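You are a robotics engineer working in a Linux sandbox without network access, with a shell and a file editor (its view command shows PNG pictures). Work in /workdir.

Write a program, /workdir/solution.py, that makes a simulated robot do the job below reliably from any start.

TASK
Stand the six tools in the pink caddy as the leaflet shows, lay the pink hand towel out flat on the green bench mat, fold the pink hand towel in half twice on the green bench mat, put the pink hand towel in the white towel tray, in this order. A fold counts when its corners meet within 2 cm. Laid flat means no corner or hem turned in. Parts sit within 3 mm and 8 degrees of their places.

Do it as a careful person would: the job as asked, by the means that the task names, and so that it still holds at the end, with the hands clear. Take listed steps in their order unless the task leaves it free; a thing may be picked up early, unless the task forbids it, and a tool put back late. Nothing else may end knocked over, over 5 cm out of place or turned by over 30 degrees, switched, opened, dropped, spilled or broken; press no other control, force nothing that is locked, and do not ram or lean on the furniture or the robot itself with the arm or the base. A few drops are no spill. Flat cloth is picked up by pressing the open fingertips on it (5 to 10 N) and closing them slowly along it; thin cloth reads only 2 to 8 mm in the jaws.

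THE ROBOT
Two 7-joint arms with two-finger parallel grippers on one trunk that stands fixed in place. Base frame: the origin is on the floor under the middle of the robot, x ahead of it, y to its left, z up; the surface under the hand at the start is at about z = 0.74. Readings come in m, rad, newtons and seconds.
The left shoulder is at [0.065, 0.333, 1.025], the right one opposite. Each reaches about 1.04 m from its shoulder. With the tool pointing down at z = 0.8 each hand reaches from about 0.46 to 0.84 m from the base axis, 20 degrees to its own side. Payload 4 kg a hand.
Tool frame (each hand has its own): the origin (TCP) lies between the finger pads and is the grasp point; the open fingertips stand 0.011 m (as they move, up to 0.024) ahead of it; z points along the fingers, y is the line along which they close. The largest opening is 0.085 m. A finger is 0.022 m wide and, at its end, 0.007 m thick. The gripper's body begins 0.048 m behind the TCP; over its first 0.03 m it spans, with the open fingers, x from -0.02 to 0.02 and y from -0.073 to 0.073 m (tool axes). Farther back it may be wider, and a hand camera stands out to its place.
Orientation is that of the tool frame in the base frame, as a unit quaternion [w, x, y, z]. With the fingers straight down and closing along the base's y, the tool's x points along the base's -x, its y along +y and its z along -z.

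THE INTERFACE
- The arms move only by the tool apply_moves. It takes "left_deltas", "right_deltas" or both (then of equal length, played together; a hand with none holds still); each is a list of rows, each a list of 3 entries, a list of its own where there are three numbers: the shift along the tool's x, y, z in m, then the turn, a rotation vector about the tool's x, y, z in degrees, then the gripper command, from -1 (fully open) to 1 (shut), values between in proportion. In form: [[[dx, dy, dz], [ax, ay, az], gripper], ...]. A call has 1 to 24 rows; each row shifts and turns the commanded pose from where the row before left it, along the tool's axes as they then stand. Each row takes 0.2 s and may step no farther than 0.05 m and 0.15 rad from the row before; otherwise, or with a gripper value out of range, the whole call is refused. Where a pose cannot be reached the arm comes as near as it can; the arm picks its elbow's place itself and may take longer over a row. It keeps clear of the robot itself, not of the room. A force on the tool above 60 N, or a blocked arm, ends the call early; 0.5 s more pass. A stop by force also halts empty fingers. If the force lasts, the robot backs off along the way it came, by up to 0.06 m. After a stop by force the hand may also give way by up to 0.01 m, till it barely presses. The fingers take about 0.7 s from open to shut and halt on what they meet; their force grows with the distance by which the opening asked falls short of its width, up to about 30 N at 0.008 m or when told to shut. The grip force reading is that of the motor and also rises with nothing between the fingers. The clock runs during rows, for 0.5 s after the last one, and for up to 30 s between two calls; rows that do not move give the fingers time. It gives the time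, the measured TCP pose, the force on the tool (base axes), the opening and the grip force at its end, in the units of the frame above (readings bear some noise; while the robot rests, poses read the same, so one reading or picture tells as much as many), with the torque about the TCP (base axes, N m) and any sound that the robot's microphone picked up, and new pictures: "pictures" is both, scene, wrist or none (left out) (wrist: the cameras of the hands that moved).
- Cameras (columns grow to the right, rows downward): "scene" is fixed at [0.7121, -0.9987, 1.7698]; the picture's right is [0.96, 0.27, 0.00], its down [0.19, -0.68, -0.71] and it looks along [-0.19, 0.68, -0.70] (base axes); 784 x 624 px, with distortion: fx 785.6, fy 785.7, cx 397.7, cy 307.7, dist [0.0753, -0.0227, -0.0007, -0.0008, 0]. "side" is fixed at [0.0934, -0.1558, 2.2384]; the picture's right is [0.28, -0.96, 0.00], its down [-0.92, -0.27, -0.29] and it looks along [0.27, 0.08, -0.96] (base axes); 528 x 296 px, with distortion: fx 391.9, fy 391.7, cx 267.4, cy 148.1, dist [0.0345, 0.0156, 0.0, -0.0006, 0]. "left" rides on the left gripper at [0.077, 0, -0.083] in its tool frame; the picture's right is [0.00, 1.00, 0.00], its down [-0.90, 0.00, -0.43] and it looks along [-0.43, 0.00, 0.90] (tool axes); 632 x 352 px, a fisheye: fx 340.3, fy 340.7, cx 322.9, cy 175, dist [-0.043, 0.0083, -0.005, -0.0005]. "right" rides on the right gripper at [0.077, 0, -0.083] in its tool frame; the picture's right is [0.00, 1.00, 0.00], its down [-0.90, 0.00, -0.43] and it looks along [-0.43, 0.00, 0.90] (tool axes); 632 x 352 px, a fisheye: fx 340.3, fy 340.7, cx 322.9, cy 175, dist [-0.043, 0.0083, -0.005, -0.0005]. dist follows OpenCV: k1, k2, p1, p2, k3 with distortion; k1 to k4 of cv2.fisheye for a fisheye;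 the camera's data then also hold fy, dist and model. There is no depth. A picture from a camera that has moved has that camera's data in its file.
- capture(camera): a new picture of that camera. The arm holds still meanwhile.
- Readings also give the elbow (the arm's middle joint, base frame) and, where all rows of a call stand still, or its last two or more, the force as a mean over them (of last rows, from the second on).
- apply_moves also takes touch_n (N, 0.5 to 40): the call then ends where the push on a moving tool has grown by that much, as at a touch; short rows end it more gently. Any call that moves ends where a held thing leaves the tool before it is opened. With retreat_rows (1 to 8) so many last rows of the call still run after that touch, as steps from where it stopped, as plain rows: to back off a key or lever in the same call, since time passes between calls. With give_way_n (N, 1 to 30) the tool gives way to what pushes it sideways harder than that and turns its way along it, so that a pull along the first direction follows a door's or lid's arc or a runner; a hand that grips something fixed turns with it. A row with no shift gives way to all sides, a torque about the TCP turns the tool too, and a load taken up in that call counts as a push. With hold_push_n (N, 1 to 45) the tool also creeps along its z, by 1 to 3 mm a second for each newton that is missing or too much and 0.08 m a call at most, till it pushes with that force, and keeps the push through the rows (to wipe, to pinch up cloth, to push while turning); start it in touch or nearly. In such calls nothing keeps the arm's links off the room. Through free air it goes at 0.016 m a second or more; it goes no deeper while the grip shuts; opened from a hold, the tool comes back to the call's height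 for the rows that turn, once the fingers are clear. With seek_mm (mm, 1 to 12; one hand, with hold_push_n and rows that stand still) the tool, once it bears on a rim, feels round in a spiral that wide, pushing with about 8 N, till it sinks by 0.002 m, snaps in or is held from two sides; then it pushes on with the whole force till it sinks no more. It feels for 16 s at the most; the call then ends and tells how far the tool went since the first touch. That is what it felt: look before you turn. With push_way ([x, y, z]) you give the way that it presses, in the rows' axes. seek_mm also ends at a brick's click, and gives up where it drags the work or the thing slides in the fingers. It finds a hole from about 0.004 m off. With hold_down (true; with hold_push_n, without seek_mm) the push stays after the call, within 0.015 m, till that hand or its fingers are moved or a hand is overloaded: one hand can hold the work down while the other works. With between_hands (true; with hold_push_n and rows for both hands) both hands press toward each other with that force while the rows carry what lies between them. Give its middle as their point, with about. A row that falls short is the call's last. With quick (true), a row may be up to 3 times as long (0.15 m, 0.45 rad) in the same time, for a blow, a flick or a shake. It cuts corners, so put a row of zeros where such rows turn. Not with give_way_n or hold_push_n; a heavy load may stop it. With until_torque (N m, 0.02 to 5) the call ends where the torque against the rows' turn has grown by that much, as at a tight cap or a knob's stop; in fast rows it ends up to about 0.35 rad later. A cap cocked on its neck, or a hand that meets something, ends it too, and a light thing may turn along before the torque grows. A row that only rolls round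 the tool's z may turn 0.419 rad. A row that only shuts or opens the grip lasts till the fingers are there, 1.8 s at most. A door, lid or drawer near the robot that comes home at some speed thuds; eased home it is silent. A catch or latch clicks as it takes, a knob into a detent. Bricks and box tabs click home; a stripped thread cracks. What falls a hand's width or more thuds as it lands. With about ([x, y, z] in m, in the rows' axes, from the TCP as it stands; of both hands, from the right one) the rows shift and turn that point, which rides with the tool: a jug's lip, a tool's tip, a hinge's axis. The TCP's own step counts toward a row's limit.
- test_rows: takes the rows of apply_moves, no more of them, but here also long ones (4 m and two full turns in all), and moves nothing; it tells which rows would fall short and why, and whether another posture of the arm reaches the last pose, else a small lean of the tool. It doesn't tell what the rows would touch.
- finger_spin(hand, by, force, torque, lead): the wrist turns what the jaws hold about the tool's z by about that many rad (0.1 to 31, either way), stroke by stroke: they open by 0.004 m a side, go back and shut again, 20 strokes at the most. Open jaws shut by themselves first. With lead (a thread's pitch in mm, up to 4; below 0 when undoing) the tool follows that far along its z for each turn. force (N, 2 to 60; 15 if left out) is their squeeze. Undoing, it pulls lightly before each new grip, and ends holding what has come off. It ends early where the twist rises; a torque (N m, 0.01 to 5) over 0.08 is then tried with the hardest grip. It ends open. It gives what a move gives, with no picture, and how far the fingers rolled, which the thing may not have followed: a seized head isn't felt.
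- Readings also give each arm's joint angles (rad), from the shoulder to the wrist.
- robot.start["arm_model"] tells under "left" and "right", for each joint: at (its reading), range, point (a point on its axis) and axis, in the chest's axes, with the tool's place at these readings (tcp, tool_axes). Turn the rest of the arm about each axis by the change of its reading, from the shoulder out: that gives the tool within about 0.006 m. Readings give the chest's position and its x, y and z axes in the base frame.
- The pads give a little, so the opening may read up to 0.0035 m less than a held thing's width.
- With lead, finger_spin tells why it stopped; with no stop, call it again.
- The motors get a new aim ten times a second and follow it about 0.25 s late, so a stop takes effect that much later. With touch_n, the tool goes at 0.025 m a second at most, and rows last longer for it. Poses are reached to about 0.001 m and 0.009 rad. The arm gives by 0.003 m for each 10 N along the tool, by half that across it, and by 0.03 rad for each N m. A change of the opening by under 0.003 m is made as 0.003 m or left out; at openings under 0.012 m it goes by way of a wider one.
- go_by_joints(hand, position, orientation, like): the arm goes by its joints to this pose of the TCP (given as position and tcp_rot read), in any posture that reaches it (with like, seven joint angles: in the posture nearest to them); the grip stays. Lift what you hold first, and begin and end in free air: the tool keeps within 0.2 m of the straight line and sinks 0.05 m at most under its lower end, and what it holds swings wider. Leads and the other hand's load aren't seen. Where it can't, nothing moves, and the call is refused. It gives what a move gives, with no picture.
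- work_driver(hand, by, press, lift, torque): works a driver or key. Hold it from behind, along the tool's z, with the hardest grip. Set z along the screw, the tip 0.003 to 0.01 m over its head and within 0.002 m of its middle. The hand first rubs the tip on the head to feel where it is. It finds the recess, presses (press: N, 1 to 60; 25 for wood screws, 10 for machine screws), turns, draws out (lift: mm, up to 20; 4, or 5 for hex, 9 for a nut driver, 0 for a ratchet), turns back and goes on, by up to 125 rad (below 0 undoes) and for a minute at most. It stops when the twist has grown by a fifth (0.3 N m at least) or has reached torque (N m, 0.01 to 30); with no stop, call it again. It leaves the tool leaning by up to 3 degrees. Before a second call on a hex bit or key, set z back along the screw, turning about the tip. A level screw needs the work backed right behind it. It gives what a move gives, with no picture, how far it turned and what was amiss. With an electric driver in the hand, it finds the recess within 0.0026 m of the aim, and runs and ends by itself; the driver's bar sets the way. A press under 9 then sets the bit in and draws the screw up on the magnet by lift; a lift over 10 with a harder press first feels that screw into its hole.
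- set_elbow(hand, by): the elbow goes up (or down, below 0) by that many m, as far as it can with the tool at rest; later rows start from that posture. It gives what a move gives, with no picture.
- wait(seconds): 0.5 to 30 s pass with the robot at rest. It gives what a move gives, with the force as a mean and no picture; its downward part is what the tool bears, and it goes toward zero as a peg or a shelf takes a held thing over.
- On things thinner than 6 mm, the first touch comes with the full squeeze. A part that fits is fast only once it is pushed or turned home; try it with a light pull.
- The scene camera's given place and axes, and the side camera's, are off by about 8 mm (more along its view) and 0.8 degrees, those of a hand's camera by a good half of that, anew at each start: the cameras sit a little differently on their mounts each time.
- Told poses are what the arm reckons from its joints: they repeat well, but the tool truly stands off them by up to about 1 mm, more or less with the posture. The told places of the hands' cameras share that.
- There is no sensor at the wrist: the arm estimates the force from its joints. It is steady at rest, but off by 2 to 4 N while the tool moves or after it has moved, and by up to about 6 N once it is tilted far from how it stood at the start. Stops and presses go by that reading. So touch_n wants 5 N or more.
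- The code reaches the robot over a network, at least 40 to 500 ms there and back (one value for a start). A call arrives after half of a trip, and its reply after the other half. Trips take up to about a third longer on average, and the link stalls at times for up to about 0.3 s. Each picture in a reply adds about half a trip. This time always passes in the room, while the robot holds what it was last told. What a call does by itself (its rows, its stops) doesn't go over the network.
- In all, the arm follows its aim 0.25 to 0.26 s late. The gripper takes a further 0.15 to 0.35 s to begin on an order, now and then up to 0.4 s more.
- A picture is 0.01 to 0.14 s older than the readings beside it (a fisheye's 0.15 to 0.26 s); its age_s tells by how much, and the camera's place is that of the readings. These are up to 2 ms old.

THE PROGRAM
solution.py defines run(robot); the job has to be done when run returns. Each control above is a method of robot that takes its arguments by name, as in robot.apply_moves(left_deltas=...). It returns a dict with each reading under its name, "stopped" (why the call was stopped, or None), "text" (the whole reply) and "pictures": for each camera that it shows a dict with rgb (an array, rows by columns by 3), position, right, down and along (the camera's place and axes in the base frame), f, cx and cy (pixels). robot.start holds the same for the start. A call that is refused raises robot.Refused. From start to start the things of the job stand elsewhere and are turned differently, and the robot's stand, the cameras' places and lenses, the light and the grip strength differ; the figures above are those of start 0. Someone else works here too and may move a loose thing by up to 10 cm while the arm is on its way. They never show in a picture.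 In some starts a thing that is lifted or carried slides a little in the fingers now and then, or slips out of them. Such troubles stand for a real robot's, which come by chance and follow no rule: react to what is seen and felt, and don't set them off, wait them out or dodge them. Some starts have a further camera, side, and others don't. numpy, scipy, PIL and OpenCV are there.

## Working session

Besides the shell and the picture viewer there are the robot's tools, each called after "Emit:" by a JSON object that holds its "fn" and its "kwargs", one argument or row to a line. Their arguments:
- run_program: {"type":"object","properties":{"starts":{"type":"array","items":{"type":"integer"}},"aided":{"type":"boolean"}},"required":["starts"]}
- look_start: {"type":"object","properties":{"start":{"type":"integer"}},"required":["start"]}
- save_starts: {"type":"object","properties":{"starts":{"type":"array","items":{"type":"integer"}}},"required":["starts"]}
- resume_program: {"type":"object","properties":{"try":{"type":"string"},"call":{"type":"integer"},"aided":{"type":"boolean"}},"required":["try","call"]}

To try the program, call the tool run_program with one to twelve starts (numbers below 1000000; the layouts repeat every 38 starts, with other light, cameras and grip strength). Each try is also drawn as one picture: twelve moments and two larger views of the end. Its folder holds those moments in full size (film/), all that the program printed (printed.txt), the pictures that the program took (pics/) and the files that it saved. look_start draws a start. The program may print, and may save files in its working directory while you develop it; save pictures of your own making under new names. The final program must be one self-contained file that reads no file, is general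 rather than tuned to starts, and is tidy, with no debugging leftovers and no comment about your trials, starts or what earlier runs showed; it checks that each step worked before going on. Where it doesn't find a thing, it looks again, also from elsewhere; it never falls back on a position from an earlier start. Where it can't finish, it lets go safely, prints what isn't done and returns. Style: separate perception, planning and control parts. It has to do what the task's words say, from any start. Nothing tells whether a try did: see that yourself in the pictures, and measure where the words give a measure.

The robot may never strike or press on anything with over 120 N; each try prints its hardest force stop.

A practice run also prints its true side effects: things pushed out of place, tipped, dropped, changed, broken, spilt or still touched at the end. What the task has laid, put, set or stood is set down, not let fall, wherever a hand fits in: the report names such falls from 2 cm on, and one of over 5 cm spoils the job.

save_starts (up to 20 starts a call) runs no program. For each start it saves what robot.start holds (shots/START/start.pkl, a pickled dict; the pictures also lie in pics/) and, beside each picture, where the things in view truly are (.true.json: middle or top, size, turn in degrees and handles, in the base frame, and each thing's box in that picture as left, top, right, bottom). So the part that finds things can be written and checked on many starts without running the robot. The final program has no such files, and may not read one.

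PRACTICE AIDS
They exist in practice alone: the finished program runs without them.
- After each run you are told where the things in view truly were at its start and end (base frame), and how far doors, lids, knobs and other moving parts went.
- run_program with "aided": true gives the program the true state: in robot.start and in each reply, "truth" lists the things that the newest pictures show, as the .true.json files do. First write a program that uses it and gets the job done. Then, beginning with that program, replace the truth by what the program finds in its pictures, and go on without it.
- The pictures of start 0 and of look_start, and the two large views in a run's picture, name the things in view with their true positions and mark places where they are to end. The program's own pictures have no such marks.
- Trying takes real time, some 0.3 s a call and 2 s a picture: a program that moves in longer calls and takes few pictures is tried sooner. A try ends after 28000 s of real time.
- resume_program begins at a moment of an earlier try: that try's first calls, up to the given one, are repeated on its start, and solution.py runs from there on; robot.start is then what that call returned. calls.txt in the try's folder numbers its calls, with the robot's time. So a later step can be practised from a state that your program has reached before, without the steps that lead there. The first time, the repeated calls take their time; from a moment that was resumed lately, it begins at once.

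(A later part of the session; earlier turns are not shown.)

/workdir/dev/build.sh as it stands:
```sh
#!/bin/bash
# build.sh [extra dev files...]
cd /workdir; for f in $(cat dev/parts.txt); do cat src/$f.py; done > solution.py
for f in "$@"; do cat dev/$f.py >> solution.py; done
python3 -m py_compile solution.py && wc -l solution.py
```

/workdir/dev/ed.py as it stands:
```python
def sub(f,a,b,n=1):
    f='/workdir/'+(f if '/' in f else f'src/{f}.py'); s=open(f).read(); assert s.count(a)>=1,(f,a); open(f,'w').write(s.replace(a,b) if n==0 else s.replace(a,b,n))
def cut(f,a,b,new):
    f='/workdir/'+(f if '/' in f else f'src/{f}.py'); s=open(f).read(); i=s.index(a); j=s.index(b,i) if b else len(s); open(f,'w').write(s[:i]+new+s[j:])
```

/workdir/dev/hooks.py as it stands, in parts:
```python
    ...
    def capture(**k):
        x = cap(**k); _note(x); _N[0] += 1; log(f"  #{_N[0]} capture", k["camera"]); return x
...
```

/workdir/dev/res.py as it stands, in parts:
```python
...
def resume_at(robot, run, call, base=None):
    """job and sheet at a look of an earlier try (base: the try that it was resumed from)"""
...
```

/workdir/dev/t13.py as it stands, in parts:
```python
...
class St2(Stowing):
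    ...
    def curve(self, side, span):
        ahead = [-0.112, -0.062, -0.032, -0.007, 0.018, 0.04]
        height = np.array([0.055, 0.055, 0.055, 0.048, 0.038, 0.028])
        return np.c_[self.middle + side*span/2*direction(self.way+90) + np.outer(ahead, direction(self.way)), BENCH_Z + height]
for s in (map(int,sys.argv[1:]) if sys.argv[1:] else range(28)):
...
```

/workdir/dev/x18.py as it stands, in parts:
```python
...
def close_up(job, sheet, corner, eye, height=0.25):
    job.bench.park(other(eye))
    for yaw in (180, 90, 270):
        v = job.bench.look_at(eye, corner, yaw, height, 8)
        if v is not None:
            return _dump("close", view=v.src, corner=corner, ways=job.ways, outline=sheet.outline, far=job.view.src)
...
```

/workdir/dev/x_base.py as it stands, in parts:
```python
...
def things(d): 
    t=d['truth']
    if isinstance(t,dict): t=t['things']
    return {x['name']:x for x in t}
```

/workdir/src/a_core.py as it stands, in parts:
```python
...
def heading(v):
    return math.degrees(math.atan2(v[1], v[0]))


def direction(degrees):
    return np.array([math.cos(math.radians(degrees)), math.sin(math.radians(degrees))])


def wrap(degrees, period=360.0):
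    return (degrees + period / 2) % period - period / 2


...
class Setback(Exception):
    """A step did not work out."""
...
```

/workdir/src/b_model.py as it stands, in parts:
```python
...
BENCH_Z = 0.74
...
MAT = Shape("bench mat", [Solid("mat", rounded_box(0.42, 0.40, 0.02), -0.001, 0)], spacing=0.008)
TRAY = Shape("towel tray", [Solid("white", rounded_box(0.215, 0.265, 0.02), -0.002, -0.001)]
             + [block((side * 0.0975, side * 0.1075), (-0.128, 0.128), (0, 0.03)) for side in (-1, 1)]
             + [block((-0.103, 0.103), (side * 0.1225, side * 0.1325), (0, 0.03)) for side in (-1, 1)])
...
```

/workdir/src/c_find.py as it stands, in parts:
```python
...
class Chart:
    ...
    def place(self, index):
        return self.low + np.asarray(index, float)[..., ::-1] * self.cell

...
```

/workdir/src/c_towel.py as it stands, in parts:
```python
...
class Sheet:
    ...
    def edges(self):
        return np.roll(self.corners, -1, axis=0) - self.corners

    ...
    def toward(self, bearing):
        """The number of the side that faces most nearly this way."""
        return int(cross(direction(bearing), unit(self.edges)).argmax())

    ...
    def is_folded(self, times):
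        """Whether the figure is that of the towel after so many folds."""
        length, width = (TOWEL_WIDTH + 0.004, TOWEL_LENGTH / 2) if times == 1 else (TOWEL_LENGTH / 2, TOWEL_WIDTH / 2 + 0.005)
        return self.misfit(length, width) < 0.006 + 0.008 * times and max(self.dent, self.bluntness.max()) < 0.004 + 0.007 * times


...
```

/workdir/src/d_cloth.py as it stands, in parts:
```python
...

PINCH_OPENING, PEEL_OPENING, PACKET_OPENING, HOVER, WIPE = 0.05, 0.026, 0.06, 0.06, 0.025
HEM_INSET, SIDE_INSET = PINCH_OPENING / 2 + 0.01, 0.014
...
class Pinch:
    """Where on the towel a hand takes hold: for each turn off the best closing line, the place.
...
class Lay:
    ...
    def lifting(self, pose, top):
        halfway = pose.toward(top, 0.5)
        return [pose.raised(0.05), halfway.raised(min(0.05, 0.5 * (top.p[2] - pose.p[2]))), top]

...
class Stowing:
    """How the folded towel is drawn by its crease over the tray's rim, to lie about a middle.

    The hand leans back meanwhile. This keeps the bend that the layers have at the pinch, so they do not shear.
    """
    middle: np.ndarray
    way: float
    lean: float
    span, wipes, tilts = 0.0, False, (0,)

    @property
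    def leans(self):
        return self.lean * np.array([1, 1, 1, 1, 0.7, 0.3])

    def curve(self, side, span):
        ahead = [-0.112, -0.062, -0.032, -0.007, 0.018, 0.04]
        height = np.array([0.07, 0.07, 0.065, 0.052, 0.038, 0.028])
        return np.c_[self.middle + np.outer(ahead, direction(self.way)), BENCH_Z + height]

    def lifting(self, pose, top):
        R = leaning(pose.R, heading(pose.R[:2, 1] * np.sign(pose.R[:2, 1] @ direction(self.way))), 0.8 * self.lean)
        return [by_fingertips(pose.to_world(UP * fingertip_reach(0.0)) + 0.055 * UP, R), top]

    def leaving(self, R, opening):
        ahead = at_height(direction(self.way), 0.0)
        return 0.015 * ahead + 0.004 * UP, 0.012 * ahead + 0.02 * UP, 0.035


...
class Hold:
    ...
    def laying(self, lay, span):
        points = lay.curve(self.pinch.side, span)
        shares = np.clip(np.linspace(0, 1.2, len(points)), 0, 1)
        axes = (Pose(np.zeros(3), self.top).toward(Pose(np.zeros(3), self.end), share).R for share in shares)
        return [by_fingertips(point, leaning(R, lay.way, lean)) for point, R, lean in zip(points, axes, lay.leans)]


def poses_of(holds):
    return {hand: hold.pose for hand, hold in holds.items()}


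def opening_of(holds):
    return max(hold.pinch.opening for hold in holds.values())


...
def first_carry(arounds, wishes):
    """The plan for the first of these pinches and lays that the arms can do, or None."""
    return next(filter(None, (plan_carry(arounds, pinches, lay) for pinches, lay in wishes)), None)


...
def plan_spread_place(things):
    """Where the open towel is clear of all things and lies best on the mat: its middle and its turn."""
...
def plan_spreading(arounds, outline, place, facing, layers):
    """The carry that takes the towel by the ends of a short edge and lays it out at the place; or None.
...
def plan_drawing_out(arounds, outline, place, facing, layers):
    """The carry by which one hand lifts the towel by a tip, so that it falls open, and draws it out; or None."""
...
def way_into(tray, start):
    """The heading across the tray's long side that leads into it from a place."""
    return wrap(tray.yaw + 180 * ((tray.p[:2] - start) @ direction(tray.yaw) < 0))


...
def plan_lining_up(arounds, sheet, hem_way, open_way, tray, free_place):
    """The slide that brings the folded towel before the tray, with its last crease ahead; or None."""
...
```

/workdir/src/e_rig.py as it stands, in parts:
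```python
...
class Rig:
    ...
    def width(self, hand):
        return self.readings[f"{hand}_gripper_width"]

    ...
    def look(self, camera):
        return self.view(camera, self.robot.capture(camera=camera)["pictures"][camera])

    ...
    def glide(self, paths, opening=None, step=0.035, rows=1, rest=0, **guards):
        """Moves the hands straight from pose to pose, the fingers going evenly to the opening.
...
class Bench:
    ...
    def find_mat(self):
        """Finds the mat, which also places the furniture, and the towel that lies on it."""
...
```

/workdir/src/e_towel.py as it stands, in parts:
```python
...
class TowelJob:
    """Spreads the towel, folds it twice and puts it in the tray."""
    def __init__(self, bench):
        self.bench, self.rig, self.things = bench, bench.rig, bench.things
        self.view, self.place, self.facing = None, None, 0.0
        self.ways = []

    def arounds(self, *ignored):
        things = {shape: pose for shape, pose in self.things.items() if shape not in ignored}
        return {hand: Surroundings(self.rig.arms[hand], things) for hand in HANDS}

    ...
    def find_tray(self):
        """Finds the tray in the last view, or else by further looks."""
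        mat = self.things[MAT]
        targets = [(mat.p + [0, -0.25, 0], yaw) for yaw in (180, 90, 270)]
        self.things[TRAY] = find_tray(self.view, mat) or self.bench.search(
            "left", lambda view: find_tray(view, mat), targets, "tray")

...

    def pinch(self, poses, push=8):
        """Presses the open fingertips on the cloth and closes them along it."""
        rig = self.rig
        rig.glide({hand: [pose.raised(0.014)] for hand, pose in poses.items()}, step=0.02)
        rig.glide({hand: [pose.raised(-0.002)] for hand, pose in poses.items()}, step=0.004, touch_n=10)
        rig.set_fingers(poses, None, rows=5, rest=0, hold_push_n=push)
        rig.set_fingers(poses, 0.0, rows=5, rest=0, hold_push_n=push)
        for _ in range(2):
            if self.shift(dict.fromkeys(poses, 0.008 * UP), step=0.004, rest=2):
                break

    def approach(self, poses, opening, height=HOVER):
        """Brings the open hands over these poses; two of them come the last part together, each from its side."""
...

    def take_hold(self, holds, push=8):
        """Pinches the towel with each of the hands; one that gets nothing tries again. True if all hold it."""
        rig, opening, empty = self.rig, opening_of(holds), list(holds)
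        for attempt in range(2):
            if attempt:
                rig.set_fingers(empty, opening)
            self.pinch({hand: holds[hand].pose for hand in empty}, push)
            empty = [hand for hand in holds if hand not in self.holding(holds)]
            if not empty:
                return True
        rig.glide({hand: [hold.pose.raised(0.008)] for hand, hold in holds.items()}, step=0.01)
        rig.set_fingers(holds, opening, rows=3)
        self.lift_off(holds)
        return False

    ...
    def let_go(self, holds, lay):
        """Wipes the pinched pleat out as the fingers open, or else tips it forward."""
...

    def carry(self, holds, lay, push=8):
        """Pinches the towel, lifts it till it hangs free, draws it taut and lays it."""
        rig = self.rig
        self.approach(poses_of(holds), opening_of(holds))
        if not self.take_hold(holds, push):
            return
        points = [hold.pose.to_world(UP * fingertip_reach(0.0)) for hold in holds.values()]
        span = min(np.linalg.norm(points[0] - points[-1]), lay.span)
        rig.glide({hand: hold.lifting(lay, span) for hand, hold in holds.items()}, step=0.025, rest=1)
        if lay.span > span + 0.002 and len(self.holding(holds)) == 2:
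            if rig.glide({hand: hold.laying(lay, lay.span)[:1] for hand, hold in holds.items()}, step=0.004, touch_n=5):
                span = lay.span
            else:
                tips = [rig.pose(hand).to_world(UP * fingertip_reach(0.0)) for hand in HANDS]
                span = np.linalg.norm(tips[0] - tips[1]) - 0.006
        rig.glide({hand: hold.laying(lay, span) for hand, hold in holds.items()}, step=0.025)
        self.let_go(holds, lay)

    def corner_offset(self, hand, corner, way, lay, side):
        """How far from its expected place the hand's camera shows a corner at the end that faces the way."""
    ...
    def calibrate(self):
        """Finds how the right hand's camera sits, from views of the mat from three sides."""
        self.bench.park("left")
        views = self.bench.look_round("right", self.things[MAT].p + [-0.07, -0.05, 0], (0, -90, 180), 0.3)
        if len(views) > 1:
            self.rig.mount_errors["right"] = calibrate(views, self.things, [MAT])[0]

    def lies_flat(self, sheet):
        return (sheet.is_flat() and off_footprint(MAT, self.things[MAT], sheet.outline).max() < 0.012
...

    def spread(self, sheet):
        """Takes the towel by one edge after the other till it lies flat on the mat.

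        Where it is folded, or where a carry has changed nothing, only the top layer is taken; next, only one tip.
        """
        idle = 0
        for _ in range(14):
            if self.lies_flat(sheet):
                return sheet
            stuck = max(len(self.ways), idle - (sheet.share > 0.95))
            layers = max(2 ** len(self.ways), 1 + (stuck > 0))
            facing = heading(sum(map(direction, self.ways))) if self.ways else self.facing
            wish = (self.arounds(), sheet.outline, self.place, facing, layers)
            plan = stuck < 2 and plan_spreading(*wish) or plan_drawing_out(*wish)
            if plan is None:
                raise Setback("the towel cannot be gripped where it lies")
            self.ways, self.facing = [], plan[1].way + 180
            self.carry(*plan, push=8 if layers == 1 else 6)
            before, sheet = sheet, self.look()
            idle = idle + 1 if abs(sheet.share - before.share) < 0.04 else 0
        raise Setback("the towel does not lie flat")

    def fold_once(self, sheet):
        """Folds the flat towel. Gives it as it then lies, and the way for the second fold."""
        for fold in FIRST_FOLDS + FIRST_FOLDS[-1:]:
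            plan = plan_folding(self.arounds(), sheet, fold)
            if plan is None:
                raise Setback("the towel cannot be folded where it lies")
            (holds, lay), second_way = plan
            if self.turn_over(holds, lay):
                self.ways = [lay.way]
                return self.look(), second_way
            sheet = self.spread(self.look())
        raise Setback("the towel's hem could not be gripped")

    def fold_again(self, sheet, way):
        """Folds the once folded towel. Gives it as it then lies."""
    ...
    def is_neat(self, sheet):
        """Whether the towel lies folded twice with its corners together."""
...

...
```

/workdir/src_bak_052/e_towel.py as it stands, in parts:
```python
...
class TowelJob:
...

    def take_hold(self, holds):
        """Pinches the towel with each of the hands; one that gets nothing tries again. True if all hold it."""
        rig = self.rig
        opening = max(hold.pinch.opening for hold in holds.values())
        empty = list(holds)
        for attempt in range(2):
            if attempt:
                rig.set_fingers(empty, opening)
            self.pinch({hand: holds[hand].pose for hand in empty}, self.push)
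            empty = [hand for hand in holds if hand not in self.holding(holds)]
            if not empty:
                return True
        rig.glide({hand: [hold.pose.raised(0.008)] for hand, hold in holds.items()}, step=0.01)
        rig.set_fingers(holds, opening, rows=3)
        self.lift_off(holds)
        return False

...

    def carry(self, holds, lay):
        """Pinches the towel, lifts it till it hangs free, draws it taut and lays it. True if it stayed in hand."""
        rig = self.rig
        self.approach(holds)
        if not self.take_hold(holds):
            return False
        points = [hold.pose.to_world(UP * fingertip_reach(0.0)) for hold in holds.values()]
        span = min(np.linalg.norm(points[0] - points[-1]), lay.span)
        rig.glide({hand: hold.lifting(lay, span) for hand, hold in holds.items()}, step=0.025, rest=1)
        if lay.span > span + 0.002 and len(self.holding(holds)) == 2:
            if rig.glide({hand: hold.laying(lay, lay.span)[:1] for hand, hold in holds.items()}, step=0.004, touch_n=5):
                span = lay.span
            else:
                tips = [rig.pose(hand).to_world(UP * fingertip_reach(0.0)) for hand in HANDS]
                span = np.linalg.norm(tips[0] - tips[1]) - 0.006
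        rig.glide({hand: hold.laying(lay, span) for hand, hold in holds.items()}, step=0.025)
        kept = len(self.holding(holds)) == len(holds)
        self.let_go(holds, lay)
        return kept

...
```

```bash
cd /workdir; cat > /tmp/e.py <<'EOF'
exec(open('/workdir/dev/ed.py').read())
sub('d_cloth','PEEL_OPENING, PACKET_OPENING, HOVER, WIPE = 0.05, 0.026,','PEEL_OPENING, PACKET_OPENING, HOVER, WIPE = 0.05, 0.03,')
cut('e_towel','    def spread(','    def fold_once(','''    def spread(self, sheet):
        """Takes the towel by one edge after the other till it lies flat on the mat.

        Where it is folded, only its top layer is taken. Where a carry has changed nothing, one hand lifts
        the corner that was the thinner in the grip.
        """
        idle, facing = 0, heading(sum(map(direction, self.ways))) if self.ways else 0.0
        for _ in range(14):
            if self.lies_flat(sheet):
                return sheet
            wish = (self.arounds(), sheet.outline, self.place, facing, 2 ** len(self.ways))
            plan = len(self.ways) < 2 and idle < 1 and plan_spreading(*wish) or plan_drawing_out(*wish)
            if plan is None:
                raise Setback("the towel cannot be gripped where it lies")
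            (holds, lay), self.ways = plan, []
            widths = self.carry(holds, lay)
            before, sheet = sheet, self.look()
            unchanged = len(widths) == 2 and abs(sheet.share - before.share) < 0.04
            idle = idle + (0.4 if sheet.share > 0.95 else 1.0) if unchanged else 0
            facing = lay.way + (45 * holds[min(widths, key=widths.get)].pinch.side if idle >= 1 else 180)
        raise Setback("the towel does not lie flat")

''')
sub('e_towel','''    def carry(self, holds, lay, push=8):
        """Pinches the towel, lifts it till it hangs free, draws it taut and lays it."""
        rig = self.rig
        self.approach(poses_of(holds), opening_of(holds))
        if not self.take_hold(holds, push):
            return
''','''    def carry(self, holds, lay):
        """Pinches the towel, lifts it, draws it taut and lays it. Gives the thickness that each hand held."""
        rig = self.rig
        self.approach(poses_of(holds), opening_of(holds))
        if not self.take_hold(holds):
            return {}
        widths = {hand: rig.width(hand) for hand in holds}
''')
sub('e_towel','''        rig.glide({hand: hold.laying(lay, span) for hand, hold in holds.items()}, step=0.025)
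        self.let_go(holds, lay)
''','''        rig.glide({hand: hold.laying(lay, span) for hand, hold in holds.items()}, step=0.025)
        self.let_go(holds, lay)
        return widths
''')
sub('e_towel','def pinch(self, poses, push=8):','def pinch(self, poses):')
sub('e_towel','hold_push_n=push','hold_push_n=8',0)
sub('e_towel','def take_hold(self, holds, push=8):','def take_hold(self, holds):')
sub('e_towel','for hand in empty}, push)','for hand in empty})')
sub('e_towel','self.view, self.place, self.facing = None, None, 0.0\n        self.ways = []','self.view, self.place, self.ways = None, None, []')
sub('d_cloth','''        ahead = [-0.112, -0.062, -0.032, -0.007, 0.018, 0.04]
        height = np.array([0.07, 0.07, 0.065, 0.052, 0.038, 0.028])
        return np.c_[self.middle + np.outer(ahead, direction(self.way)), BENCH_Z + height]''','''        return np.c_[self.middle + np.outer(self.ahead, direction(self.way)), BENCH_Z + np.array(self.heights)]''')
sub('d_cloth','''    span, wipes, tilts = 0.0, False, (0,)
''','''    span, wipes, tilts = 0.0, False, (0,)
    ahead, heights = (-0.112, -0.062, -0.032, -0.007, 0.018, 0.04), (0.07, 0.07, 0.065, 0.052, 0.038, 0.028)
''')
EOF
python3 /tmp/e.py; cat > dev/x19.py <<'EOF'
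_START = int(__import__("os").path.basename(__import__("os").getcwd()).split("start")[1].split("_")[0])
_ORD = []
def offs(tag, job):
    c = np.array(_T["pink hand towel"]["own_corners"])
    if not _ORD: _ORD.append(np.argsort(c[:, 2]))
    o = _ORD[0]; M = np.array([direction(job.ways[1]), direction(job.ways[0])]); d = (c[o[1:], :2] - c[o[0], :2]) @ M.T * 1e3
    log("OFFS", tag, *["%+d,%+d" % tuple(v.round()) for v in d], "=%.0f" % max(np.linalg.norm(a[:2] - b[:2]) * 1e3 for a in c for b in c), "^%.0f" % (_T["pink hand towel"]["top_z"] * 1e3 - 740))
def crossing(job, sheet, middle, way, v):
    rig = job.rig
    Stowing.ahead, Stowing.heights = [((-0.112, -0.062, -0.032, -0.007, 0.018, 0.04), (0.07, 0.07, 0.065, 0.052, 0.038, 0.028)),
        ((-0.117, -0.085, -0.055, -0.02, 0.015, 0.038), (0.06, 0.06, 0.048, 0.04, 0.034, 0.028))][v > 0]
    k = sheet.toward(job.ways[1] + 180); outward = heading(sheet.edges[k]) - 90
    shift = 0.025 * (v == 2) * direction(job.ways[0])
    point = sheet.corners[k] + sheet.edges[k] / 2 - 0.022 * direction(outward) + shift
    pinch = Pinch(outward, {0: point}, 0, 4, PACKET_OPENING, -11)
    way += np.clip(wrap(outward - way), -6, 6)
    plan = first_carry(job.arounds(TRAY), (([pinch], Stowing(middle + shift, way, lean)) for lean in (38, 30, 20)))
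    if plan is None: log("VERDICT nocross"); return None
    holds, lay = plan; (hand, hold), = holds.items(); log("OFFS ---- v", v, "lean", lay.lean)
    job.approach(poses_of(holds), opening_of(holds)); job.take_hold(holds); offs("pinched w%.0f" % (rig.width(hand) * 1e3), job)
    rig.glide({hand: hold.lifting(lay, 0)}, step=0.02, rest=1); offs("lifted", job)
    rig.glide({hand: hold.laying(lay, 0)[1:3]}, step=0.02); offs("half", job); rig.robot.capture(camera="scene")
    rig.glide({hand: hold.laying(lay, 0)[3:]}, step=0.02); offs("down", job)
    job.let_go(holds, lay); job.ways = [w + wrap(lay.way - outward) for w in job.ways]
    sheet = job.look(middle, "right"); offs("after", job); job.is_neat(sheet)
    hem, opn = job.ways; close_up(job, sheet, sheet.corners[(sheet.corners @ (direction(hem) + direction(opn))).argmax()], "right")
    return sheet
def _run(self):
    for shape in [shape for shape in self.things if shape.name == "towel"]:
        del self.things[shape]
    self.calibrate()
    sheet = self.look()
    self.things[MAT] = find_mat([self.view]) or self.things[MAT]
    self.find_tray()
    self.place = plan_spread_place(self.things)
    sheet, second_way = self.fold_once(self.spread(sheet))
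    if not sheet.is_folded(1): return
    k = sheet.toward(self.ways[0]); close_up(self, sheet, sheet.corners[k] + sheet.edges[k] / 2, "left")
    sheet = self.fold_again(sheet, second_way)
    if len(self.ways) < 2 or not sheet.is_folded(2): return
    self.is_neat(sheet); offs("folded", self)
    hem, opn = self.ways; close_up(self, sheet, sheet.corners[(sheet.corners @ (direction(hem) + direction(opn))).argmax()], "left")
    trials(self, sheet)
def trials(self, sheet):
    self.find_tray(); tray = self.things[TRAY]
    slide = plan_lining_up(self.arounds(), sheet, *self.ways, tray, self.place[0])
    self.slide(*slide); sheet = self.look((slide[1][-1].p[:2] + tray.p[:2]) / 2); offs("slid", self)
    way = way_into(tray, sheet.middle)
    sheet = crossing(self, sheet, tray.p[:2], way, _START % 3)
    if sheet is None or self.rig.readings["time"] > 700: return
    self.find_tray()
    crossing(self, sheet, tray.p[:2] + 0.208 * direction(way), way, (_START + 1) % 3)
TowelJob.run = _run
_sp = TowelJob.carry
def _lim(job, *a):
    if job.rig.readings["time"] > 560: raise Setback("time")
    return _sp(job, *a)
TowelJob.carry = _lim
EOF
cat > dev/x15.py <<'EOF'
def run(robot):
    job, sheet = resume_at(robot, 53, 109); job.ways = [0.06, -90.5]; offs("0", job)
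    trials(job, sheet)
EOF
sed -i '/^def _cycle/,$d' dev/x18.py; dev/build.sh hooks film res x18 x19 x15
```

```text
2774 solution.py
```

Emit:
{"fn": "resume_program", "kwargs": {
  "try": "053_start62",
  "call": 109,
  "aided": true
}}

```text
start 62: the program ran to its end; ended at 482 s after 59 calls; force stops 0; side effects: none; picture: runs/066_start62/film.png
truly, at the start (base frame, m): manicure caddy middle [0.573, 0.343, 0.76], turned 90.0 degrees; almond oil bottle middle [0.352, 0.248, 0.78], turned 87.0 degrees; shine block middle [0.413, 0.123, 0.789], turned -94.0 degrees; glass nail file middle [0.416, 0.163, 0.806], turned -94.0 degrees; dusting brush middle [0.466, 0.127, 0.789], turned -142.0 degrees; corrector pen middle [0.423, 0.245, 0.8], turned -94.0 degrees; balm stick middle [0.424, 0.285, 0.781], turned -94.0 degrees; pink hand towel middle [0.46, -0.14, 0.759], its own corners [[0.454, -0.104, 0.743], [0.386, -0.21, 0.743], [0.575, -0.218, 0.759], [0.589, -0.026, 0.744]], 40% lying open; green bench mat top [0.538, -0.12, 0.74], turned -90.0 degrees; towel tray top [0.507, -0.337, 0.744], turned -84.0 degrees; left manicure caddy parts board middle [0.42, 0.225, 0.752], turned -94.0 degrees; white towel tray middle [0.507, -0.337, 0.755], turned -84.0 degrees; manicure caddy leaflet middle [0.875, -0.037, 0.873], turned -74.0 degrees
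truly, at the end (base frame, m): manicure caddy middle [0.573, 0.343, 0.76], turned 90.0 degrees; almond oil bottle middle [0.352, 0.248, 0.78], turned 87.0 degrees; shine block middle [0.413, 0.123, 0.789], turned -94.0 degrees; glass nail file middle [0.416, 0.163, 0.806], turned -94.0 degrees; dusting brush middle [0.466, 0.127, 0.789], turned -142.0 degrees; corrector pen middle [0.423, 0.245, 0.8], turned -94.0 degrees; balm stick middle [0.424, 0.285, 0.781], turned -94.0 degrees; pink hand towel middle [0.536, -0.57, 0.753], its own corners [[0.453, -0.504, 0.755], [0.449, -0.507, 0.747], [0.44, -0.516, 0.743], [0.456, -0.515, 0.761]], 26% lying open; green bench mat top [0.538, -0.12, 0.74], turned -90.0 degrees; towel tray top [0.507, -0.34, 0.744], turned -84.0 degrees; white towel tray middle [0.507, -0.34, 0.755], turned -84.0 degrees; left manicure caddy parts board middle [0.42, 0.225, 0.752], turned -94.0 degrees
```

```bash
cd /workdir; grep -E "OFFS|VERD" runs/066_start62/log.txt | cut -c14-; dev/build.sh hooks skip film x18 x19
```

```text
OFFS 0 +11,-4 +19,-16 +12,-17 =25 ^34
OFFS slid +14,-5 +22,-14 +15,-20 =26 ^30
OFFS ---- v 2 lean 38
OFFS pinched w11 +13,-7 +20,-16 +12,-23 =26 ^43
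OFFS lifted +13,-4 +23,-13 +17,-17 =26 ^89
OFFS half +5,-6 +5,-7 +7,-13 =14 ^76
OFFS down +9,-6 +15,-10 +12,-21 =24 ^59
OFFS after +9,-7 +14,-11 +5,-17 =17 ^37
VERDICT est7
OFFS ---- v 0 lean 38
OFFS pinched w12 +8,-8 +12,-12 +2,-19 =19 ^51
OFFS lifted +7,-9 +12,-13 +4,-16 =18 ^102
OFFS half +8,-10 +13,-14 +10,-17 =20 ^94
OFFS down +8,-9 +11,-14 +4,-22 =22 ^57
OFFS after +8,-10 +11,-14 -1,-16 =18 ^34
VERDICT est12
2732 solution.py
```

Emit:
{"fn": "run_program", "kwargs": {
  "starts": [76,77,79,81,83,84,89,90,95,96,100,103],
  "aided": true
}}

```text
start 76: the program ran to its end; ended at 357 s after 149 calls; force stops 1, the hardest at 60 N; side effects: none; picture: runs/067_start76/film.png
truly, at the start (base frame, m): manicure caddy middle [0.533, 0.343, 0.76], turned -109.0 degrees; almond oil bottle middle [0.381, 0.247, 0.784], turned -99.0 degrees; shine block middle [0.368, 0.167, 0.789], turned -99.0 degrees; glass nail file middle [0.375, 0.206, 0.806], turned -99.0 degrees; dusting brush middle [0.293, 0.296, 0.789], turned 137.0 degrees; corrector pen middle [0.39, 0.287, 0.8], turned -99.0 degrees; balm stick middle [0.395, 0.327, 0.781], turned -99.0 degrees; pink hand towel middle [0.462, -0.126, 0.759], its own corners [[0.44, -0.096, 0.743], [0.394, -0.217, 0.743], [0.635, -0.175, 0.743], [0.504, 0.025, 0.745]], 44% lying open; green bench mat top [0.488, -0.07, 0.74], turned -90.0 degrees; towel tray top [0.527, -0.32, 0.744], turned -100.0 degrees; left manicure caddy parts board middle [0.385, 0.267, 0.752], turned -99.0 degrees; white towel tray middle [0.527, -0.32, 0.755], turned -100.0 degrees; manicure caddy leaflet middle [0.824, -0.155, 0.873], turned -88.0 degrees
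truly, at the end (base frame, m): manicure caddy middle [0.533, 0.343, 0.76], turned -109.0 degrees; almond oil bottle middle [0.381, 0.247, 0.784], turned -99.0 degrees; shine block middle [0.368, 0.167, 0.789], turned -99.0 degrees; glass nail file middle [0.375, 0.206, 0.806], turned -99.0 degrees; dusting brush middle [0.293, 0.296, 0.789], turned 137.0 degrees; corrector pen middle [0.39, 0.287, 0.8], turned -99.0 degrees; balm stick middle [0.395, 0.327, 0.781], turned -99.0 degrees; pink hand towel middle [0.49, -0.543, 0.753], its own corners [[0.586, -0.514, 0.748], [0.601, -0.523, 0.747], [0.598, -0.53, 0.757], [0.585, -0.519, 0.743]], 27% lying open; green bench mat top [0.488, -0.07, 0.74], turned -90.0 degrees; towel tray top [0.527, -0.32, 0.744], turned -100.0 degrees; white towel tray middle [0.527, -0.32, 0.755], turned -100.0 degrees; left manicure caddy parts board middle [0.385, 0.267, 0.752], turned -99.0 degrees; manicure caddy leaflet middle [0.824, -0.155, 0.873], turned -88.0 degrees

start 77: the program ran to its end; ended at 296 s after 109 calls; force stops 0; side effects: none; picture: runs/067_start77/film.png
truly, at the start (base frame, m): manicure caddy middle [0.704, 0.212, 0.76], turned -62.0 degrees; almond oil bottle middle [0.503, 0.072, 0.78], turned 151.0 degrees; shine block middle [0.565, 0.293, 0.785], turned -59.0 degrees; glass nail file middle [0.508, 0.148, 0.806], turned -90.0 degrees; dusting brush middle [0.449, 0.173, 0.789], turned 29.0 degrees; corrector pen middle [0.509, 0.23, 0.8], turned -90.0 degrees; balm stick middle [0.508, 0.27, 0.781], turned -90.0 degrees; pink hand towel middle [0.581, -0.135, 0.756], its own corners [[0.567, -0.107, 0.743], [0.521, -0.209, 0.743], [0.729, -0.183, 0.743], [0.679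, 0.009, 0.745]], 47% lying open; green bench mat top [0.638, -0.12, 0.74], turned -90.0 degrees; towel tray top [0.624, -0.375, 0.744], turned -110.0 degrees; left manicure caddy parts board middle [0.508, 0.21, 0.752], turned -90.0 degrees; white towel tray middle [0.624, -0.375, 0.755], turned -110.0 degrees
truly, at the end (base frame, m): manicure caddy middle [0.704, 0.212, 0.76], turned -62.0 degrees; almond oil bottle middle [0.503, 0.072, 0.78], turned 151.0 degrees; shine block middle [0.565, 0.293, 0.785], turned -59.0 degrees; glass nail file middle [0.508, 0.148, 0.806], turned -90.0 degrees; dusting brush middle [0.449, 0.173, 0.789], turned 29.0 degrees; corrector pen middle [0.509, 0.23, 0.8], turned -90.0 degrees; balm stick middle [0.508, 0.27, 0.781], turned -90.0 degrees; pink hand towel middle [0.68, -0.024, 0.753], its own corners [[0.75, 0.043, 0.748], [0.768, 0.045, 0.749], [0.768, 0.038, 0.763], [0.76, 0.034, 0.744]], 28% lying open; green bench mat top [0.638, -0.12, 0.74], turned -90.0 degrees; towel tray top [0.624, -0.383, 0.744], turned -108.0 degrees; white towel tray middle [0.624, -0.383, 0.755], turned -108.0 degrees

start 79: the program ran to its end; ended at 388 s after 148 calls; force stops 0; side effects: none; picture: runs/067_start79/film.png
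truly, at the start (base frame, m): manicure caddy middle [0.706, 0.182, 0.76], turned 149.0 degrees; almond oil bottle middle [0.453, 0.327, 0.78], turned 55.0 degrees; shine block middle [0.527, 0.119, 0.789], turned -86.0 degrees; glass nail file middle [0.524, 0.159, 0.806], turned -86.0 degrees; dusting brush middle [0.563, 0.326, 0.789], turned 120.0 degrees; corrector pen middle [0.52, 0.241, 0.8], turned -86.0 degrees; balm stick middle [0.516, 0.281, 0.781], turned -86.0 degrees; pink hand towel middle [0.632, -0.148, 0.756], its own corners [[0.62, -0.109, 0.743], [0.563, -0.224, 0.743], [0.741, -0.284, 0.743], [0.751, -0.019, 0.746]], 49% lying open; green bench mat top [0.638, -0.12, 0.74], turned -90.0 degrees; towel tray top [0.656, -0.426, 0.744], turned -115.0 degrees; left manicure caddy parts board middle [0.52, 0.221, 0.752], turned -86.0 degrees; white towel tray middle [0.656, -0.426, 0.755], turned -115.0 degrees
truly, at the end (base frame, m): manicure caddy middle [0.706, 0.182, 0.76], turned 149.0 degrees; almond oil bottle middle [0.453, 0.327, 0.78], turned 55.0 degrees; shine block middle [0.527, 0.119, 0.789], turned -86.0 degrees; glass nail file middle [0.524, 0.159, 0.806], turned -86.0 degrees; dusting brush middle [0.563, 0.326, 0.789], turned 120.0 degrees; corrector pen middle [0.52, 0.241, 0.8], turned -86.0 degrees; balm stick middle [0.516, 0.281, 0.781], turned -86.0 degrees; pink hand towel middle [0.566, -0.634, 0.753], its own corners [[0.662, -0.617, 0.749], [0.676, -0.629, 0.748], [0.672, -0.638, 0.755], [0.669, -0.61, 0.744]], 27% lying open; green bench mat top [0.638, -0.12, 0.74], turned -90.0 degrees; towel tray top [0.657, -0.427, 0.744], turned -115.0 degrees; white towel tray middle [0.657, -0.427, 0.755], turned -115.0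 degrees; left manicure caddy parts board middle [0.52, 0.221, 0.752], turned -86.0 degrees

start 81: the program ran to its end; ended at 262 s after 86 calls; force stops 0; side effects: none; picture: runs/067_start81/film.png
truly, at the start (base frame, m): manicure caddy middle [0.732, 0.298, 0.76], turned 70.0 degrees; almond oil bottle middle [0.576, 0.391, 0.78], turned -121.0 degrees; shine block middle [0.502, 0.172, 0.785], turned -177.0 degrees; glass nail file middle [0.571, 0.16, 0.806], turned -92.0 degrees; dusting brush middle [0.578, 0.325, 0.793], turned -92.0 degrees; corrector pen middle [0.576, 0.242, 0.8], turned -92.0 degrees; balm stick middle [0.576, 0.282, 0.781], turned -92.0 degrees; pink hand towel middle [0.614, -0.074, 0.759], its own corners [[0.59, -0.046, 0.743], [0.582, -0.171, 0.743], [0.776, -0.061, 0.743], [0.604, 0.065, 0.765]], 38% lying open; green bench mat top [0.688, -0.07, 0.74], turned -90.0 degrees; towel tray top [0.65, -0.36, 0.744], turned -91.0 degrees; white towel tray middle [0.65, -0.36, 0.755], turned -91.0 degrees; left manicure caddy parts board middle [0.574, 0.222, 0.752], turned -92.0 degrees
truly, at the end (base frame, m): manicure caddy middle [0.732, 0.298, 0.76], turned 70.0 degrees; almond oil bottle middle [0.576, 0.391, 0.78], turned -121.0 degrees; shine block middle [0.502, 0.172, 0.785], turned -177.0 degrees; glass nail file middle [0.571, 0.16, 0.806], turned -92.0 degrees; dusting brush middle [0.578, 0.325, 0.793], turned -92.0 degrees; corrector pen middle [0.576, 0.242, 0.8], turned -92.0 degrees; balm stick middle [0.576, 0.282, 0.781], turned -92.0 degrees; pink hand towel middle [0.683, -0.094, 0.746], its own corners [[0.772, 0.043, 0.743], [0.796, -0.227, 0.749], [0.761, -0.221, 0.743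], [0.736, 0.053, 0.743]], 56% lying open; green bench mat top [0.688, -0.07, 0.74], turned -90.0 degrees; towel tray top [0.65, -0.36, 0.744], turned -91.0 degrees; white towel tray middle [0.65, -0.36, 0.755], turned -91.0 degrees

start 83: the program ran to its end; ended at 440 s after 171 calls; force stops 1, the hardest at 60 N; side effects: none; picture: runs/067_start83/film.png
truly, at the start (base frame, m): manicure caddy middle [0.676, 0.448, 0.76], turned -104.0 degrees; almond oil bottle middle [0.449, 0.415, 0.78], turned -90.0 degrees; shine block middle [0.452, 0.341, 0.785], turned 103.0 degrees; glass nail file middle [0.508, 0.348, 0.806], turned -90.0 degrees; dusting brush middle [0.56, 0.452, 0.789], turned 18.0 degrees; corrector pen middle [0.509, 0.43, 0.8], turned -90.0 degrees; balm stick middle [0.508, 0.47, 0.781], turned -90.0 degrees; pink hand towel middle [0.617, 0.053, 0.758], its own corners [[0.597, 0.086, 0.743], [0.569, -0.037, 0.743], [0.775, 0.041, 0.743], [0.624, 0.177, 0.746]], 36% lying open; green bench mat top [0.638, 0.08, 0.74], turned -90.0 degrees; towel tray top [0.659, -0.255, 0.744], turned -98.0 degrees; left manicure caddy parts board middle [0.508, 0.41, 0.752], turned -90.0 degrees
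truly, at the end (base frame, m): manicure caddy middle [0.676, 0.448, 0.76], turned -104.0 degrees; almond oil bottle middle [0.449, 0.415, 0.78], turned -90.0 degrees; shine block middle [0.452, 0.341, 0.785], turned 103.0 degrees; glass nail file middle [0.508, 0.348, 0.806], turned -90.0 degrees; dusting brush middle [0.56, 0.452, 0.789], turned 18.0 degrees; corrector pen middle [0.509, 0.43, 0.8], turned -90.0 degrees; balm stick middle [0.508, 0.47, 0.781], turned -90.0 degrees; pink hand towel middle [0.633, -0.49, 0.749], its own corners [[0.722, -0.443, 0.749], [0.737, -0.446, 0.751], [0.735, -0.462, 0.757], [0.722, -0.444, 0.743]], 26% lying open; green bench mat top [0.638, 0.08, 0.74], turned -90.0 degrees; towel tray top [0.655, -0.277, 0.744], turned -100.0 degrees; white towel tray middle [0.655, -0.277, 0.755], turned -100.0 degrees; left manicure caddy parts board middle [0.508, 0.41, 0.752], turned -90.0 degrees

start 84: the program ran to its end; ended at 439 s after 171 calls; force stops 0; side effects: none; picture: runs/067_start84/film.png
truly, at the start (base frame, m): manicure caddy middle [0.575, 0.276, 0.76], turned 84.0 degrees; almond oil bottle middle [0.408, 0.289, 0.784], turned -90.0 degrees; shine block middle [0.355, 0.313, 0.785], turned 0.0 degrees; glass nail file middle [0.408, 0.248, 0.806], turned -90.0 degrees; dusting brush middle [0.467, 0.341, 0.789], turned -90.0 degrees; corrector pen middle [0.409, 0.33, 0.8], turned -90.0 degrees; balm stick middle [0.408, 0.37, 0.781], turned -90.0 degrees; pink hand towel middle [0.475, -0.088, 0.76], its own corners [[0.477, -0.051, 0.743], [0.402, -0.155, 0.743], [0.6, -0.199, 0.743], [0.529, 0.027, 0.757]], 38% lying open; green bench mat top [0.538, -0.02, 0.74], turned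 -90.0 degrees; towel tray top [0.532, -0.347, 0.744], turned -68.0 degrees; left manicure caddy parts board middle [0.408, 0.31, 0.752], turned -90.0 degrees; white towel tray middle [0.532, -0.347, 0.755], turned -68.0 degrees
truly, at the end (base frame, m): manicure caddy middle [0.575, 0.276, 0.76], turned 84.0 degrees; almond oil bottle middle [0.408, 0.289, 0.784], turned -90.0 degrees; shine block middle [0.355, 0.313, 0.785], turned 0.0 degrees; glass nail file middle [0.408, 0.248, 0.806], turned -90.0 degrees; dusting brush middle [0.467, 0.341, 0.789], turned -90.0 degrees; corrector pen middle [0.409, 0.33, 0.8], turned -90.0 degrees; balm stick middle [0.408, 0.37, 0.781], turned -90.0 degrees; pink hand towel middle [0.627, -0.561, 0.753], its own corners [[0.526, -0.545, 0.743], [0.525, -0.543, 0.759], [0.518, -0.537, 0.752], [0.527, -0.534, 0.747]], 26% lying open; green bench mat top [0.538, -0.02, 0.74], turned -90.0 degrees; towel tray top [0.532, -0.347, 0.744], turned -68.0 degrees; white towel tray middle [0.532, -0.347, 0.755], turned -68.0 degrees; left manicure caddy parts board middle [0.408, 0.31, 0.752], turned -90.0 degrees

start 89: the program ran to its end; ended at 583 s after 152 calls; force stops 0; side effects: none; picture: runs/067_start89/film.png
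truly, at the start (base frame, m): manicure caddy middle [0.659, 0.189, 0.76], turned 129.0 degrees; almond oil bottle middle [0.443, 0.216, 0.784], turned -102.0 degrees; shine block middle [0.493, 0.396, 0.785], turned 103.0 degrees; glass nail file middle [0.434, 0.176, 0.806], turned -102.0 degrees; dusting brush middle [0.424, 0.398, 0.789], turned -122.0 degrees; corrector pen middle [0.453, 0.256, 0.8], turned -102.0 degrees; balm stick middle [0.459, 0.296, 0.781], turned -102.0 degrees; pink hand towel middle [0.537, -0.06, 0.758], its own corners [[0.514, -0.027, 0.743], [0.475, -0.144, 0.743], [0.679, -0.074, 0.744], [0.604, 0.096, 0.744]], 40% lying open; green bench mat top [0.588, -0.07, 0.74], turned -90.0 degrees; towel tray top [0.573, -0.33, 0.744], turned -62.0 degrees; left manicure caddy parts board middle [0.447, 0.237, 0.752], turned -102.0 degrees; white towel tray middle [0.573, -0.33, 0.755], turned -62.0 degrees
truly, at the end (base frame, m): manicure caddy middle [0.659, 0.189, 0.76], turned 129.0 degrees; almond oil bottle middle [0.443, 0.216, 0.784], turned -102.0 degrees; shine block middle [0.493, 0.396, 0.785], turned 103.0 degrees; glass nail file middle [0.434, 0.176, 0.806], turned -102.0 degrees; dusting brush middle [0.424, 0.398, 0.789], turned -122.0 degrees; corrector pen middle [0.453, 0.256, 0.8], turned -102.0 degrees; balm stick middle [0.459, 0.296, 0.781], turned -102.0 degrees; pink hand towel middle [0.572, -0.035, 0.749], its own corners [[0.653, -0.041, 0.743], [0.795, -0.024, 0.745], [0.54, -0.009, 0.743], [0.351, -0.045, 0.748]], 65% lying open; green bench mat top [0.588, -0.07, 0.74], turned -90.0 degrees; towel tray top [0.573, -0.33, 0.744], turned -62.0 degrees; white towel tray middle [0.573, -0.33, 0.755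], turned -62.0 degrees
Not done: time.

start 90: the program ran to its end; ended at 407 s after 172 calls; force stops 0; side effects: none; picture: runs/067_start90/film.png
truly, at the start (base frame, m): manicure caddy middle [0.577, 0.325, 0.76], turned -120.0 degrees; almond oil bottle middle [0.351, 0.444, 0.78], turned -56.0 degrees; shine block middle [0.413, 0.226, 0.789], turned -89.0 degrees; glass nail file middle [0.412, 0.266, 0.806], turned -89.0 degrees; dusting brush middle [0.351, 0.297, 0.789], turned -169.0 degrees; corrector pen middle [0.412, 0.348, 0.8], turned -89.0 degrees; balm stick middle [0.41, 0.388, 0.781], turned -89.0 degrees; pink hand towel middle [0.454, -0.056, 0.757], its own corners [[0.444, -0.033, 0.743], [0.388, -0.128, 0.743], [0.597, -0.116, 0.743], [0.569, 0.078, 0.744]], 44% lying open; green bench mat top [0.538, -0.02, 0.74], turned -90.0 degrees; towel tray top [0.543, -0.302, 0.744], turned -78.0 degrees; left manicure caddy parts board middle [0.411, 0.328, 0.752], turned -89.0 degrees; white towel tray middle [0.543, -0.302, 0.755], turned -78.0 degrees
truly, at the end (base frame, m): manicure caddy middle [0.577, 0.325, 0.76], turned -120.0 degrees; almond oil bottle middle [0.351, 0.444, 0.78], turned -56.0 degrees; shine block middle [0.413, 0.226, 0.789], turned -89.0 degrees; glass nail file middle [0.412, 0.266, 0.806], turned -89.0 degrees; dusting brush middle [0.351, 0.297, 0.789], turned -169.0 degrees; corrector pen middle [0.412, 0.348, 0.8], turned -89.0 degrees; balm stick middle [0.41, 0.388, 0.781], turned -89.0 degrees; pink hand towel middle [0.593, -0.525, 0.753], its own corners [[0.491, -0.488, 0.744], [0.494, -0.495, 0.758], [0.49, -0.489, 0.752], [0.503, -0.483, 0.749]], 26% lying open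; green bench mat top [0.538, -0.02, 0.74], turned -90.0 degrees; towel tray top [0.543, -0.303, 0.744], turned -78.0 degrees; white towel tray middle [0.543, -0.303, 0.755], turned -78.0 degrees; left manicure caddy parts board middle [0.411, 0.328, 0.752], turned -89.0 degrees

start 95: the program ran to its end; ended at 365 s after 149 calls; force stops 0; side effects: none; picture: runs/067_start95/film.png
truly, at the start (base frame, m): manicure caddy middle [0.609, 0.243, 0.76], turned -98.0 degrees; almond oil bottle middle [0.5, 0.27, 0.784], turned -89.0 degrees; shine block middle [0.41, 0.176, 0.785], turned -141.0 degrees; glass nail file middle [0.501, 0.229, 0.806], turned -89.0 degrees; dusting brush middle [0.407, 0.31, 0.789], turned -116.0 degrees; corrector pen middle [0.501, 0.311, 0.8], turned -89.0 degrees; balm stick middle [0.499, 0.351, 0.781], turned -89.0 degrees; pink hand towel middle [0.533, -0.131, 0.758], its own corners [[0.524, -0.094, 0.743], [0.457, -0.203, 0.743], [0.651, -0.261, 0.743], [0.648, -0.005, 0.746]], 47% lying open; green bench mat top [0.588, -0.07, 0.74], turned -90.0 degrees; towel tray top [0.627, -0.415, 0.744], turned -117.0 degrees; left manicure caddy parts board middle [0.5, 0.291, 0.752], turned -89.0 degrees; white towel tray middle [0.627, -0.415, 0.755], turned -117.0 degrees
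truly, at the end (base frame, m): manicure caddy middle [0.609, 0.243, 0.76], turned -98.0 degrees; almond oil bottle middle [0.5, 0.27, 0.784], turned -89.0 degrees; shine block middle [0.41, 0.176, 0.785], turned -141.0 degrees; glass nail file middle [0.501, 0.229, 0.806], turned -89.0 degrees; dusting brush middle [0.407, 0.31, 0.789], turned -116.0 degrees; corrector pen middle [0.501, 0.311, 0.8], turned -89.0 degrees; balm stick middle [0.499, 0.351, 0.781], turned -89.0 degrees; pink hand towel middle [0.525, -0.623, 0.752], its own corners [[0.468, -0.538, 0.743], [0.47, -0.535, 0.763], [0.461, -0.532, 0.754], [0.476, -0.533, 0.747]], 26% lying open; green bench mat top [0.588, -0.07, 0.74], turned -90.0 degrees; towel tray top [0.627, -0.416, 0.744], turned -117.0 degrees; white towel tray middle [0.627, -0.416, 0.755], turned -117.0 degrees; left manicure caddy parts board middle [0.5, 0.291, 0.752], turned -89.0 degrees

start 96: the program ran to its end; ended at 540 s after 196 calls; force stops 0; side effects: none; picture: runs/067_start96/film.png
truly, at the start (base frame, m): manicure caddy middle [0.5, 0.222, 0.76], turned 86.0 degrees; almond oil bottle middle [0.308, 0.189, 0.784], turned -90.0 degrees; shine block middle [0.248, 0.203, 0.785], turned 133.0 degrees; glass nail file middle [0.308, 0.148, 0.806], turned -90.0 degrees; dusting brush middle [0.368, 0.261, 0.789], turned -24.0 degrees; corrector pen middle [0.309, 0.23, 0.8], turned -90.0 degrees; balm stick middle [0.308, 0.27, 0.781], turned -90.0 degrees; pink hand towel middle [0.37, -0.181, 0.758], its own corners [[0.367, -0.139, 0.743], [0.286, -0.239, 0.743], [0.471, -0.261, 0.755], [0.497, -0.067, 0.744]], 40% lying open; green bench mat top [0.438, -0.12, 0.74], turned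 -90.0 degrees; towel tray top [0.415, -0.416, 0.744], turned -62.0 degrees; white towel tray middle [0.415, -0.416, 0.755], turned -62.0 degrees; left manicure caddy parts board middle [0.308, 0.21, 0.752], turned -90.0 degrees; manicure caddy leaflet middle [0.788, -0.12, 0.873], turned -72.0 degrees
truly, at the end (base frame, m): manicure caddy middle [0.5, 0.222, 0.76], turned 86.0 degrees; almond oil bottle middle [0.308, 0.189, 0.784], turned -90.0 degrees; shine block middle [0.248, 0.203, 0.785], turned 133.0 degrees; glass nail file middle [0.308, 0.148, 0.806], turned -90.0 degrees; dusting brush middle [0.368, 0.261, 0.789], turned -24.0 degrees; corrector pen middle [0.309, 0.23, 0.8], turned -90.0 degrees; balm stick middle [0.308, 0.27, 0.781], turned -90.0 degrees; pink hand towel middle [0.523, -0.61, 0.753], its own corners [[0.423, -0.604, 0.743], [0.418, -0.601, 0.764], [0.41, -0.601, 0.752], [0.422, -0.589, 0.747]], 26% lying open; green bench mat top [0.438, -0.12, 0.74], turned -90.0 degrees; towel tray top [0.431, -0.446, 0.744], turned -61.0 degrees; white towel tray middle [0.431, -0.446, 0.755], turned -61.0 degrees; left manicure caddy parts board middle [0.308, 0.21, 0.752], turned -90.0 degrees

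start 100: the program ran to its end; ended at 579 s after 218 calls; force stops 0; side effects: none; picture: runs/067_start100/film.png
truly, at the start (base frame, m): manicure caddy middle [0.573, 0.344, 0.76], turned 90.0 degrees; almond oil bottle middle [0.352, 0.249, 0.78], turned 87.0 degrees; shine block middle [0.413, 0.123, 0.789], turned -94.0 degrees; glass nail file middle [0.416, 0.163, 0.806], turned -94.0 degrees; dusting brush middle [0.466, 0.127, 0.789], turned -142.0 degrees; corrector pen middle [0.423, 0.245, 0.8], turned -94.0 degrees; balm stick middle [0.424, 0.285, 0.781], turned -94.0 degrees; pink hand towel middle [0.46, -0.14, 0.759], its own corners [[0.454, -0.104, 0.743], [0.386, -0.21, 0.743], [0.575, -0.218, 0.759], [0.589, -0.026, 0.744]], 40% lying open; green bench mat top [0.538, -0.12, 0.74], turned -90.0 degrees; towel tray top [0.507, -0.337, 0.744], turned -84.0 degrees; left manicure caddy parts board middle [0.42, 0.225, 0.752], turned -94.0 degrees; white towel tray middle [0.507, -0.337, 0.755], turned -84.0 degrees
truly, at the end (base frame, m): manicure caddy middle [0.573, 0.344, 0.76], turned 90.0 degrees; almond oil bottle middle [0.352, 0.249, 0.78], turned 87.0 degrees; shine block middle [0.413, 0.123, 0.789], turned -94.0 degrees; glass nail file middle [0.416, 0.163, 0.806], turned -94.0 degrees; dusting brush middle [0.466, 0.127, 0.789], turned -142.0 degrees; corrector pen middle [0.423, 0.245, 0.8], turned -94.0 degrees; balm stick middle [0.424, 0.285, 0.781], turned -94.0 degrees; pink hand towel middle [0.528, -0.56, 0.753], its own corners [[0.429, -0.534, 0.743], [0.434, -0.532, 0.759], [0.425, -0.525, 0.752], [0.433, -0.525, 0.747]], 26% lying open; green bench mat top [0.538, -0.12, 0.74],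 turned -90.0 degrees; towel tray top [0.507, -0.337, 0.744], turned -84.0 degrees; white towel tray middle [0.507, -0.337, 0.755], turned -84.0 degrees; left manicure caddy parts board middle [0.42, 0.225, 0.752], turned -94.0 degrees

start 103: the program ran to its end; ended at 438 s after 172 calls; force stops 0; side effects: none; picture: runs/067_start103/film.png
truly, at the start (base frame, m): manicure caddy middle [0.549, 0.468, 0.76], turned -19.0 degrees; almond oil bottle middle [0.299, 0.432, 0.78], turned -148.0 degrees; shine block middle [0.423, 0.326, 0.785], turned 30.0 degrees; glass nail file middle [0.363, 0.299, 0.806], turned -88.0 degrees; dusting brush middle [0.359, 0.464, 0.793], turned -88.0 degrees; corrector pen middle [0.362, 0.381, 0.8], turned -88.0 degrees; balm stick middle [0.36, 0.421, 0.781], turned -88.0 degrees; pink hand towel middle [0.485, 0.031, 0.757], its own corners [[0.473, 0.061, 0.743], [0.416, -0.041, 0.743], [0.622, -0.021, 0.743], [0.576, 0.17, 0.745]], 42% lying open; green bench mat top [0.488, 0.03, 0.74], turned -90.0 degrees; towel tray top [0.48, -0.206, 0.744], turned -104.0 degrees; white towel tray middle [0.48, -0.206, 0.755], turned -104.0 degrees; left manicure caddy parts board middle [0.362, 0.361, 0.752], turned -88.0 degrees
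truly, at the end (base frame, m): manicure caddy middle [0.549, 0.468, 0.76], turned -19.0 degrees; almond oil bottle middle [0.299, 0.432, 0.78], turned -148.0 degrees; shine block middle [0.423, 0.326, 0.785], turned 30.0 degrees; glass nail file middle [0.363, 0.299, 0.806], turned -88.0 degrees; dusting brush middle [0.359, 0.464, 0.793], turned -88.0 degrees; corrector pen middle [0.362, 0.381, 0.8], turned -88.0 degrees; balm stick middle [0.36, 0.421, 0.781], turned -88.0 degrees; pink hand towel middle [0.424, -0.422, 0.753], its own corners [[0.522, -0.394, 0.748], [0.532, -0.393, 0.748], [0.527, -0.41, 0.762], [0.516, -0.389, 0.744]], 27% lying open; green bench mat top [0.488, 0.03, 0.74], turned -90.0 degrees; towel tray top [0.48, -0.206, 0.744], turned -104.0 degrees; white towel tray middle [0.48, -0.206, 0.755], turned -104.0 degrees; left manicure caddy parts board middle [0.362, 0.361, 0.752], turned -88.0 degrees
```

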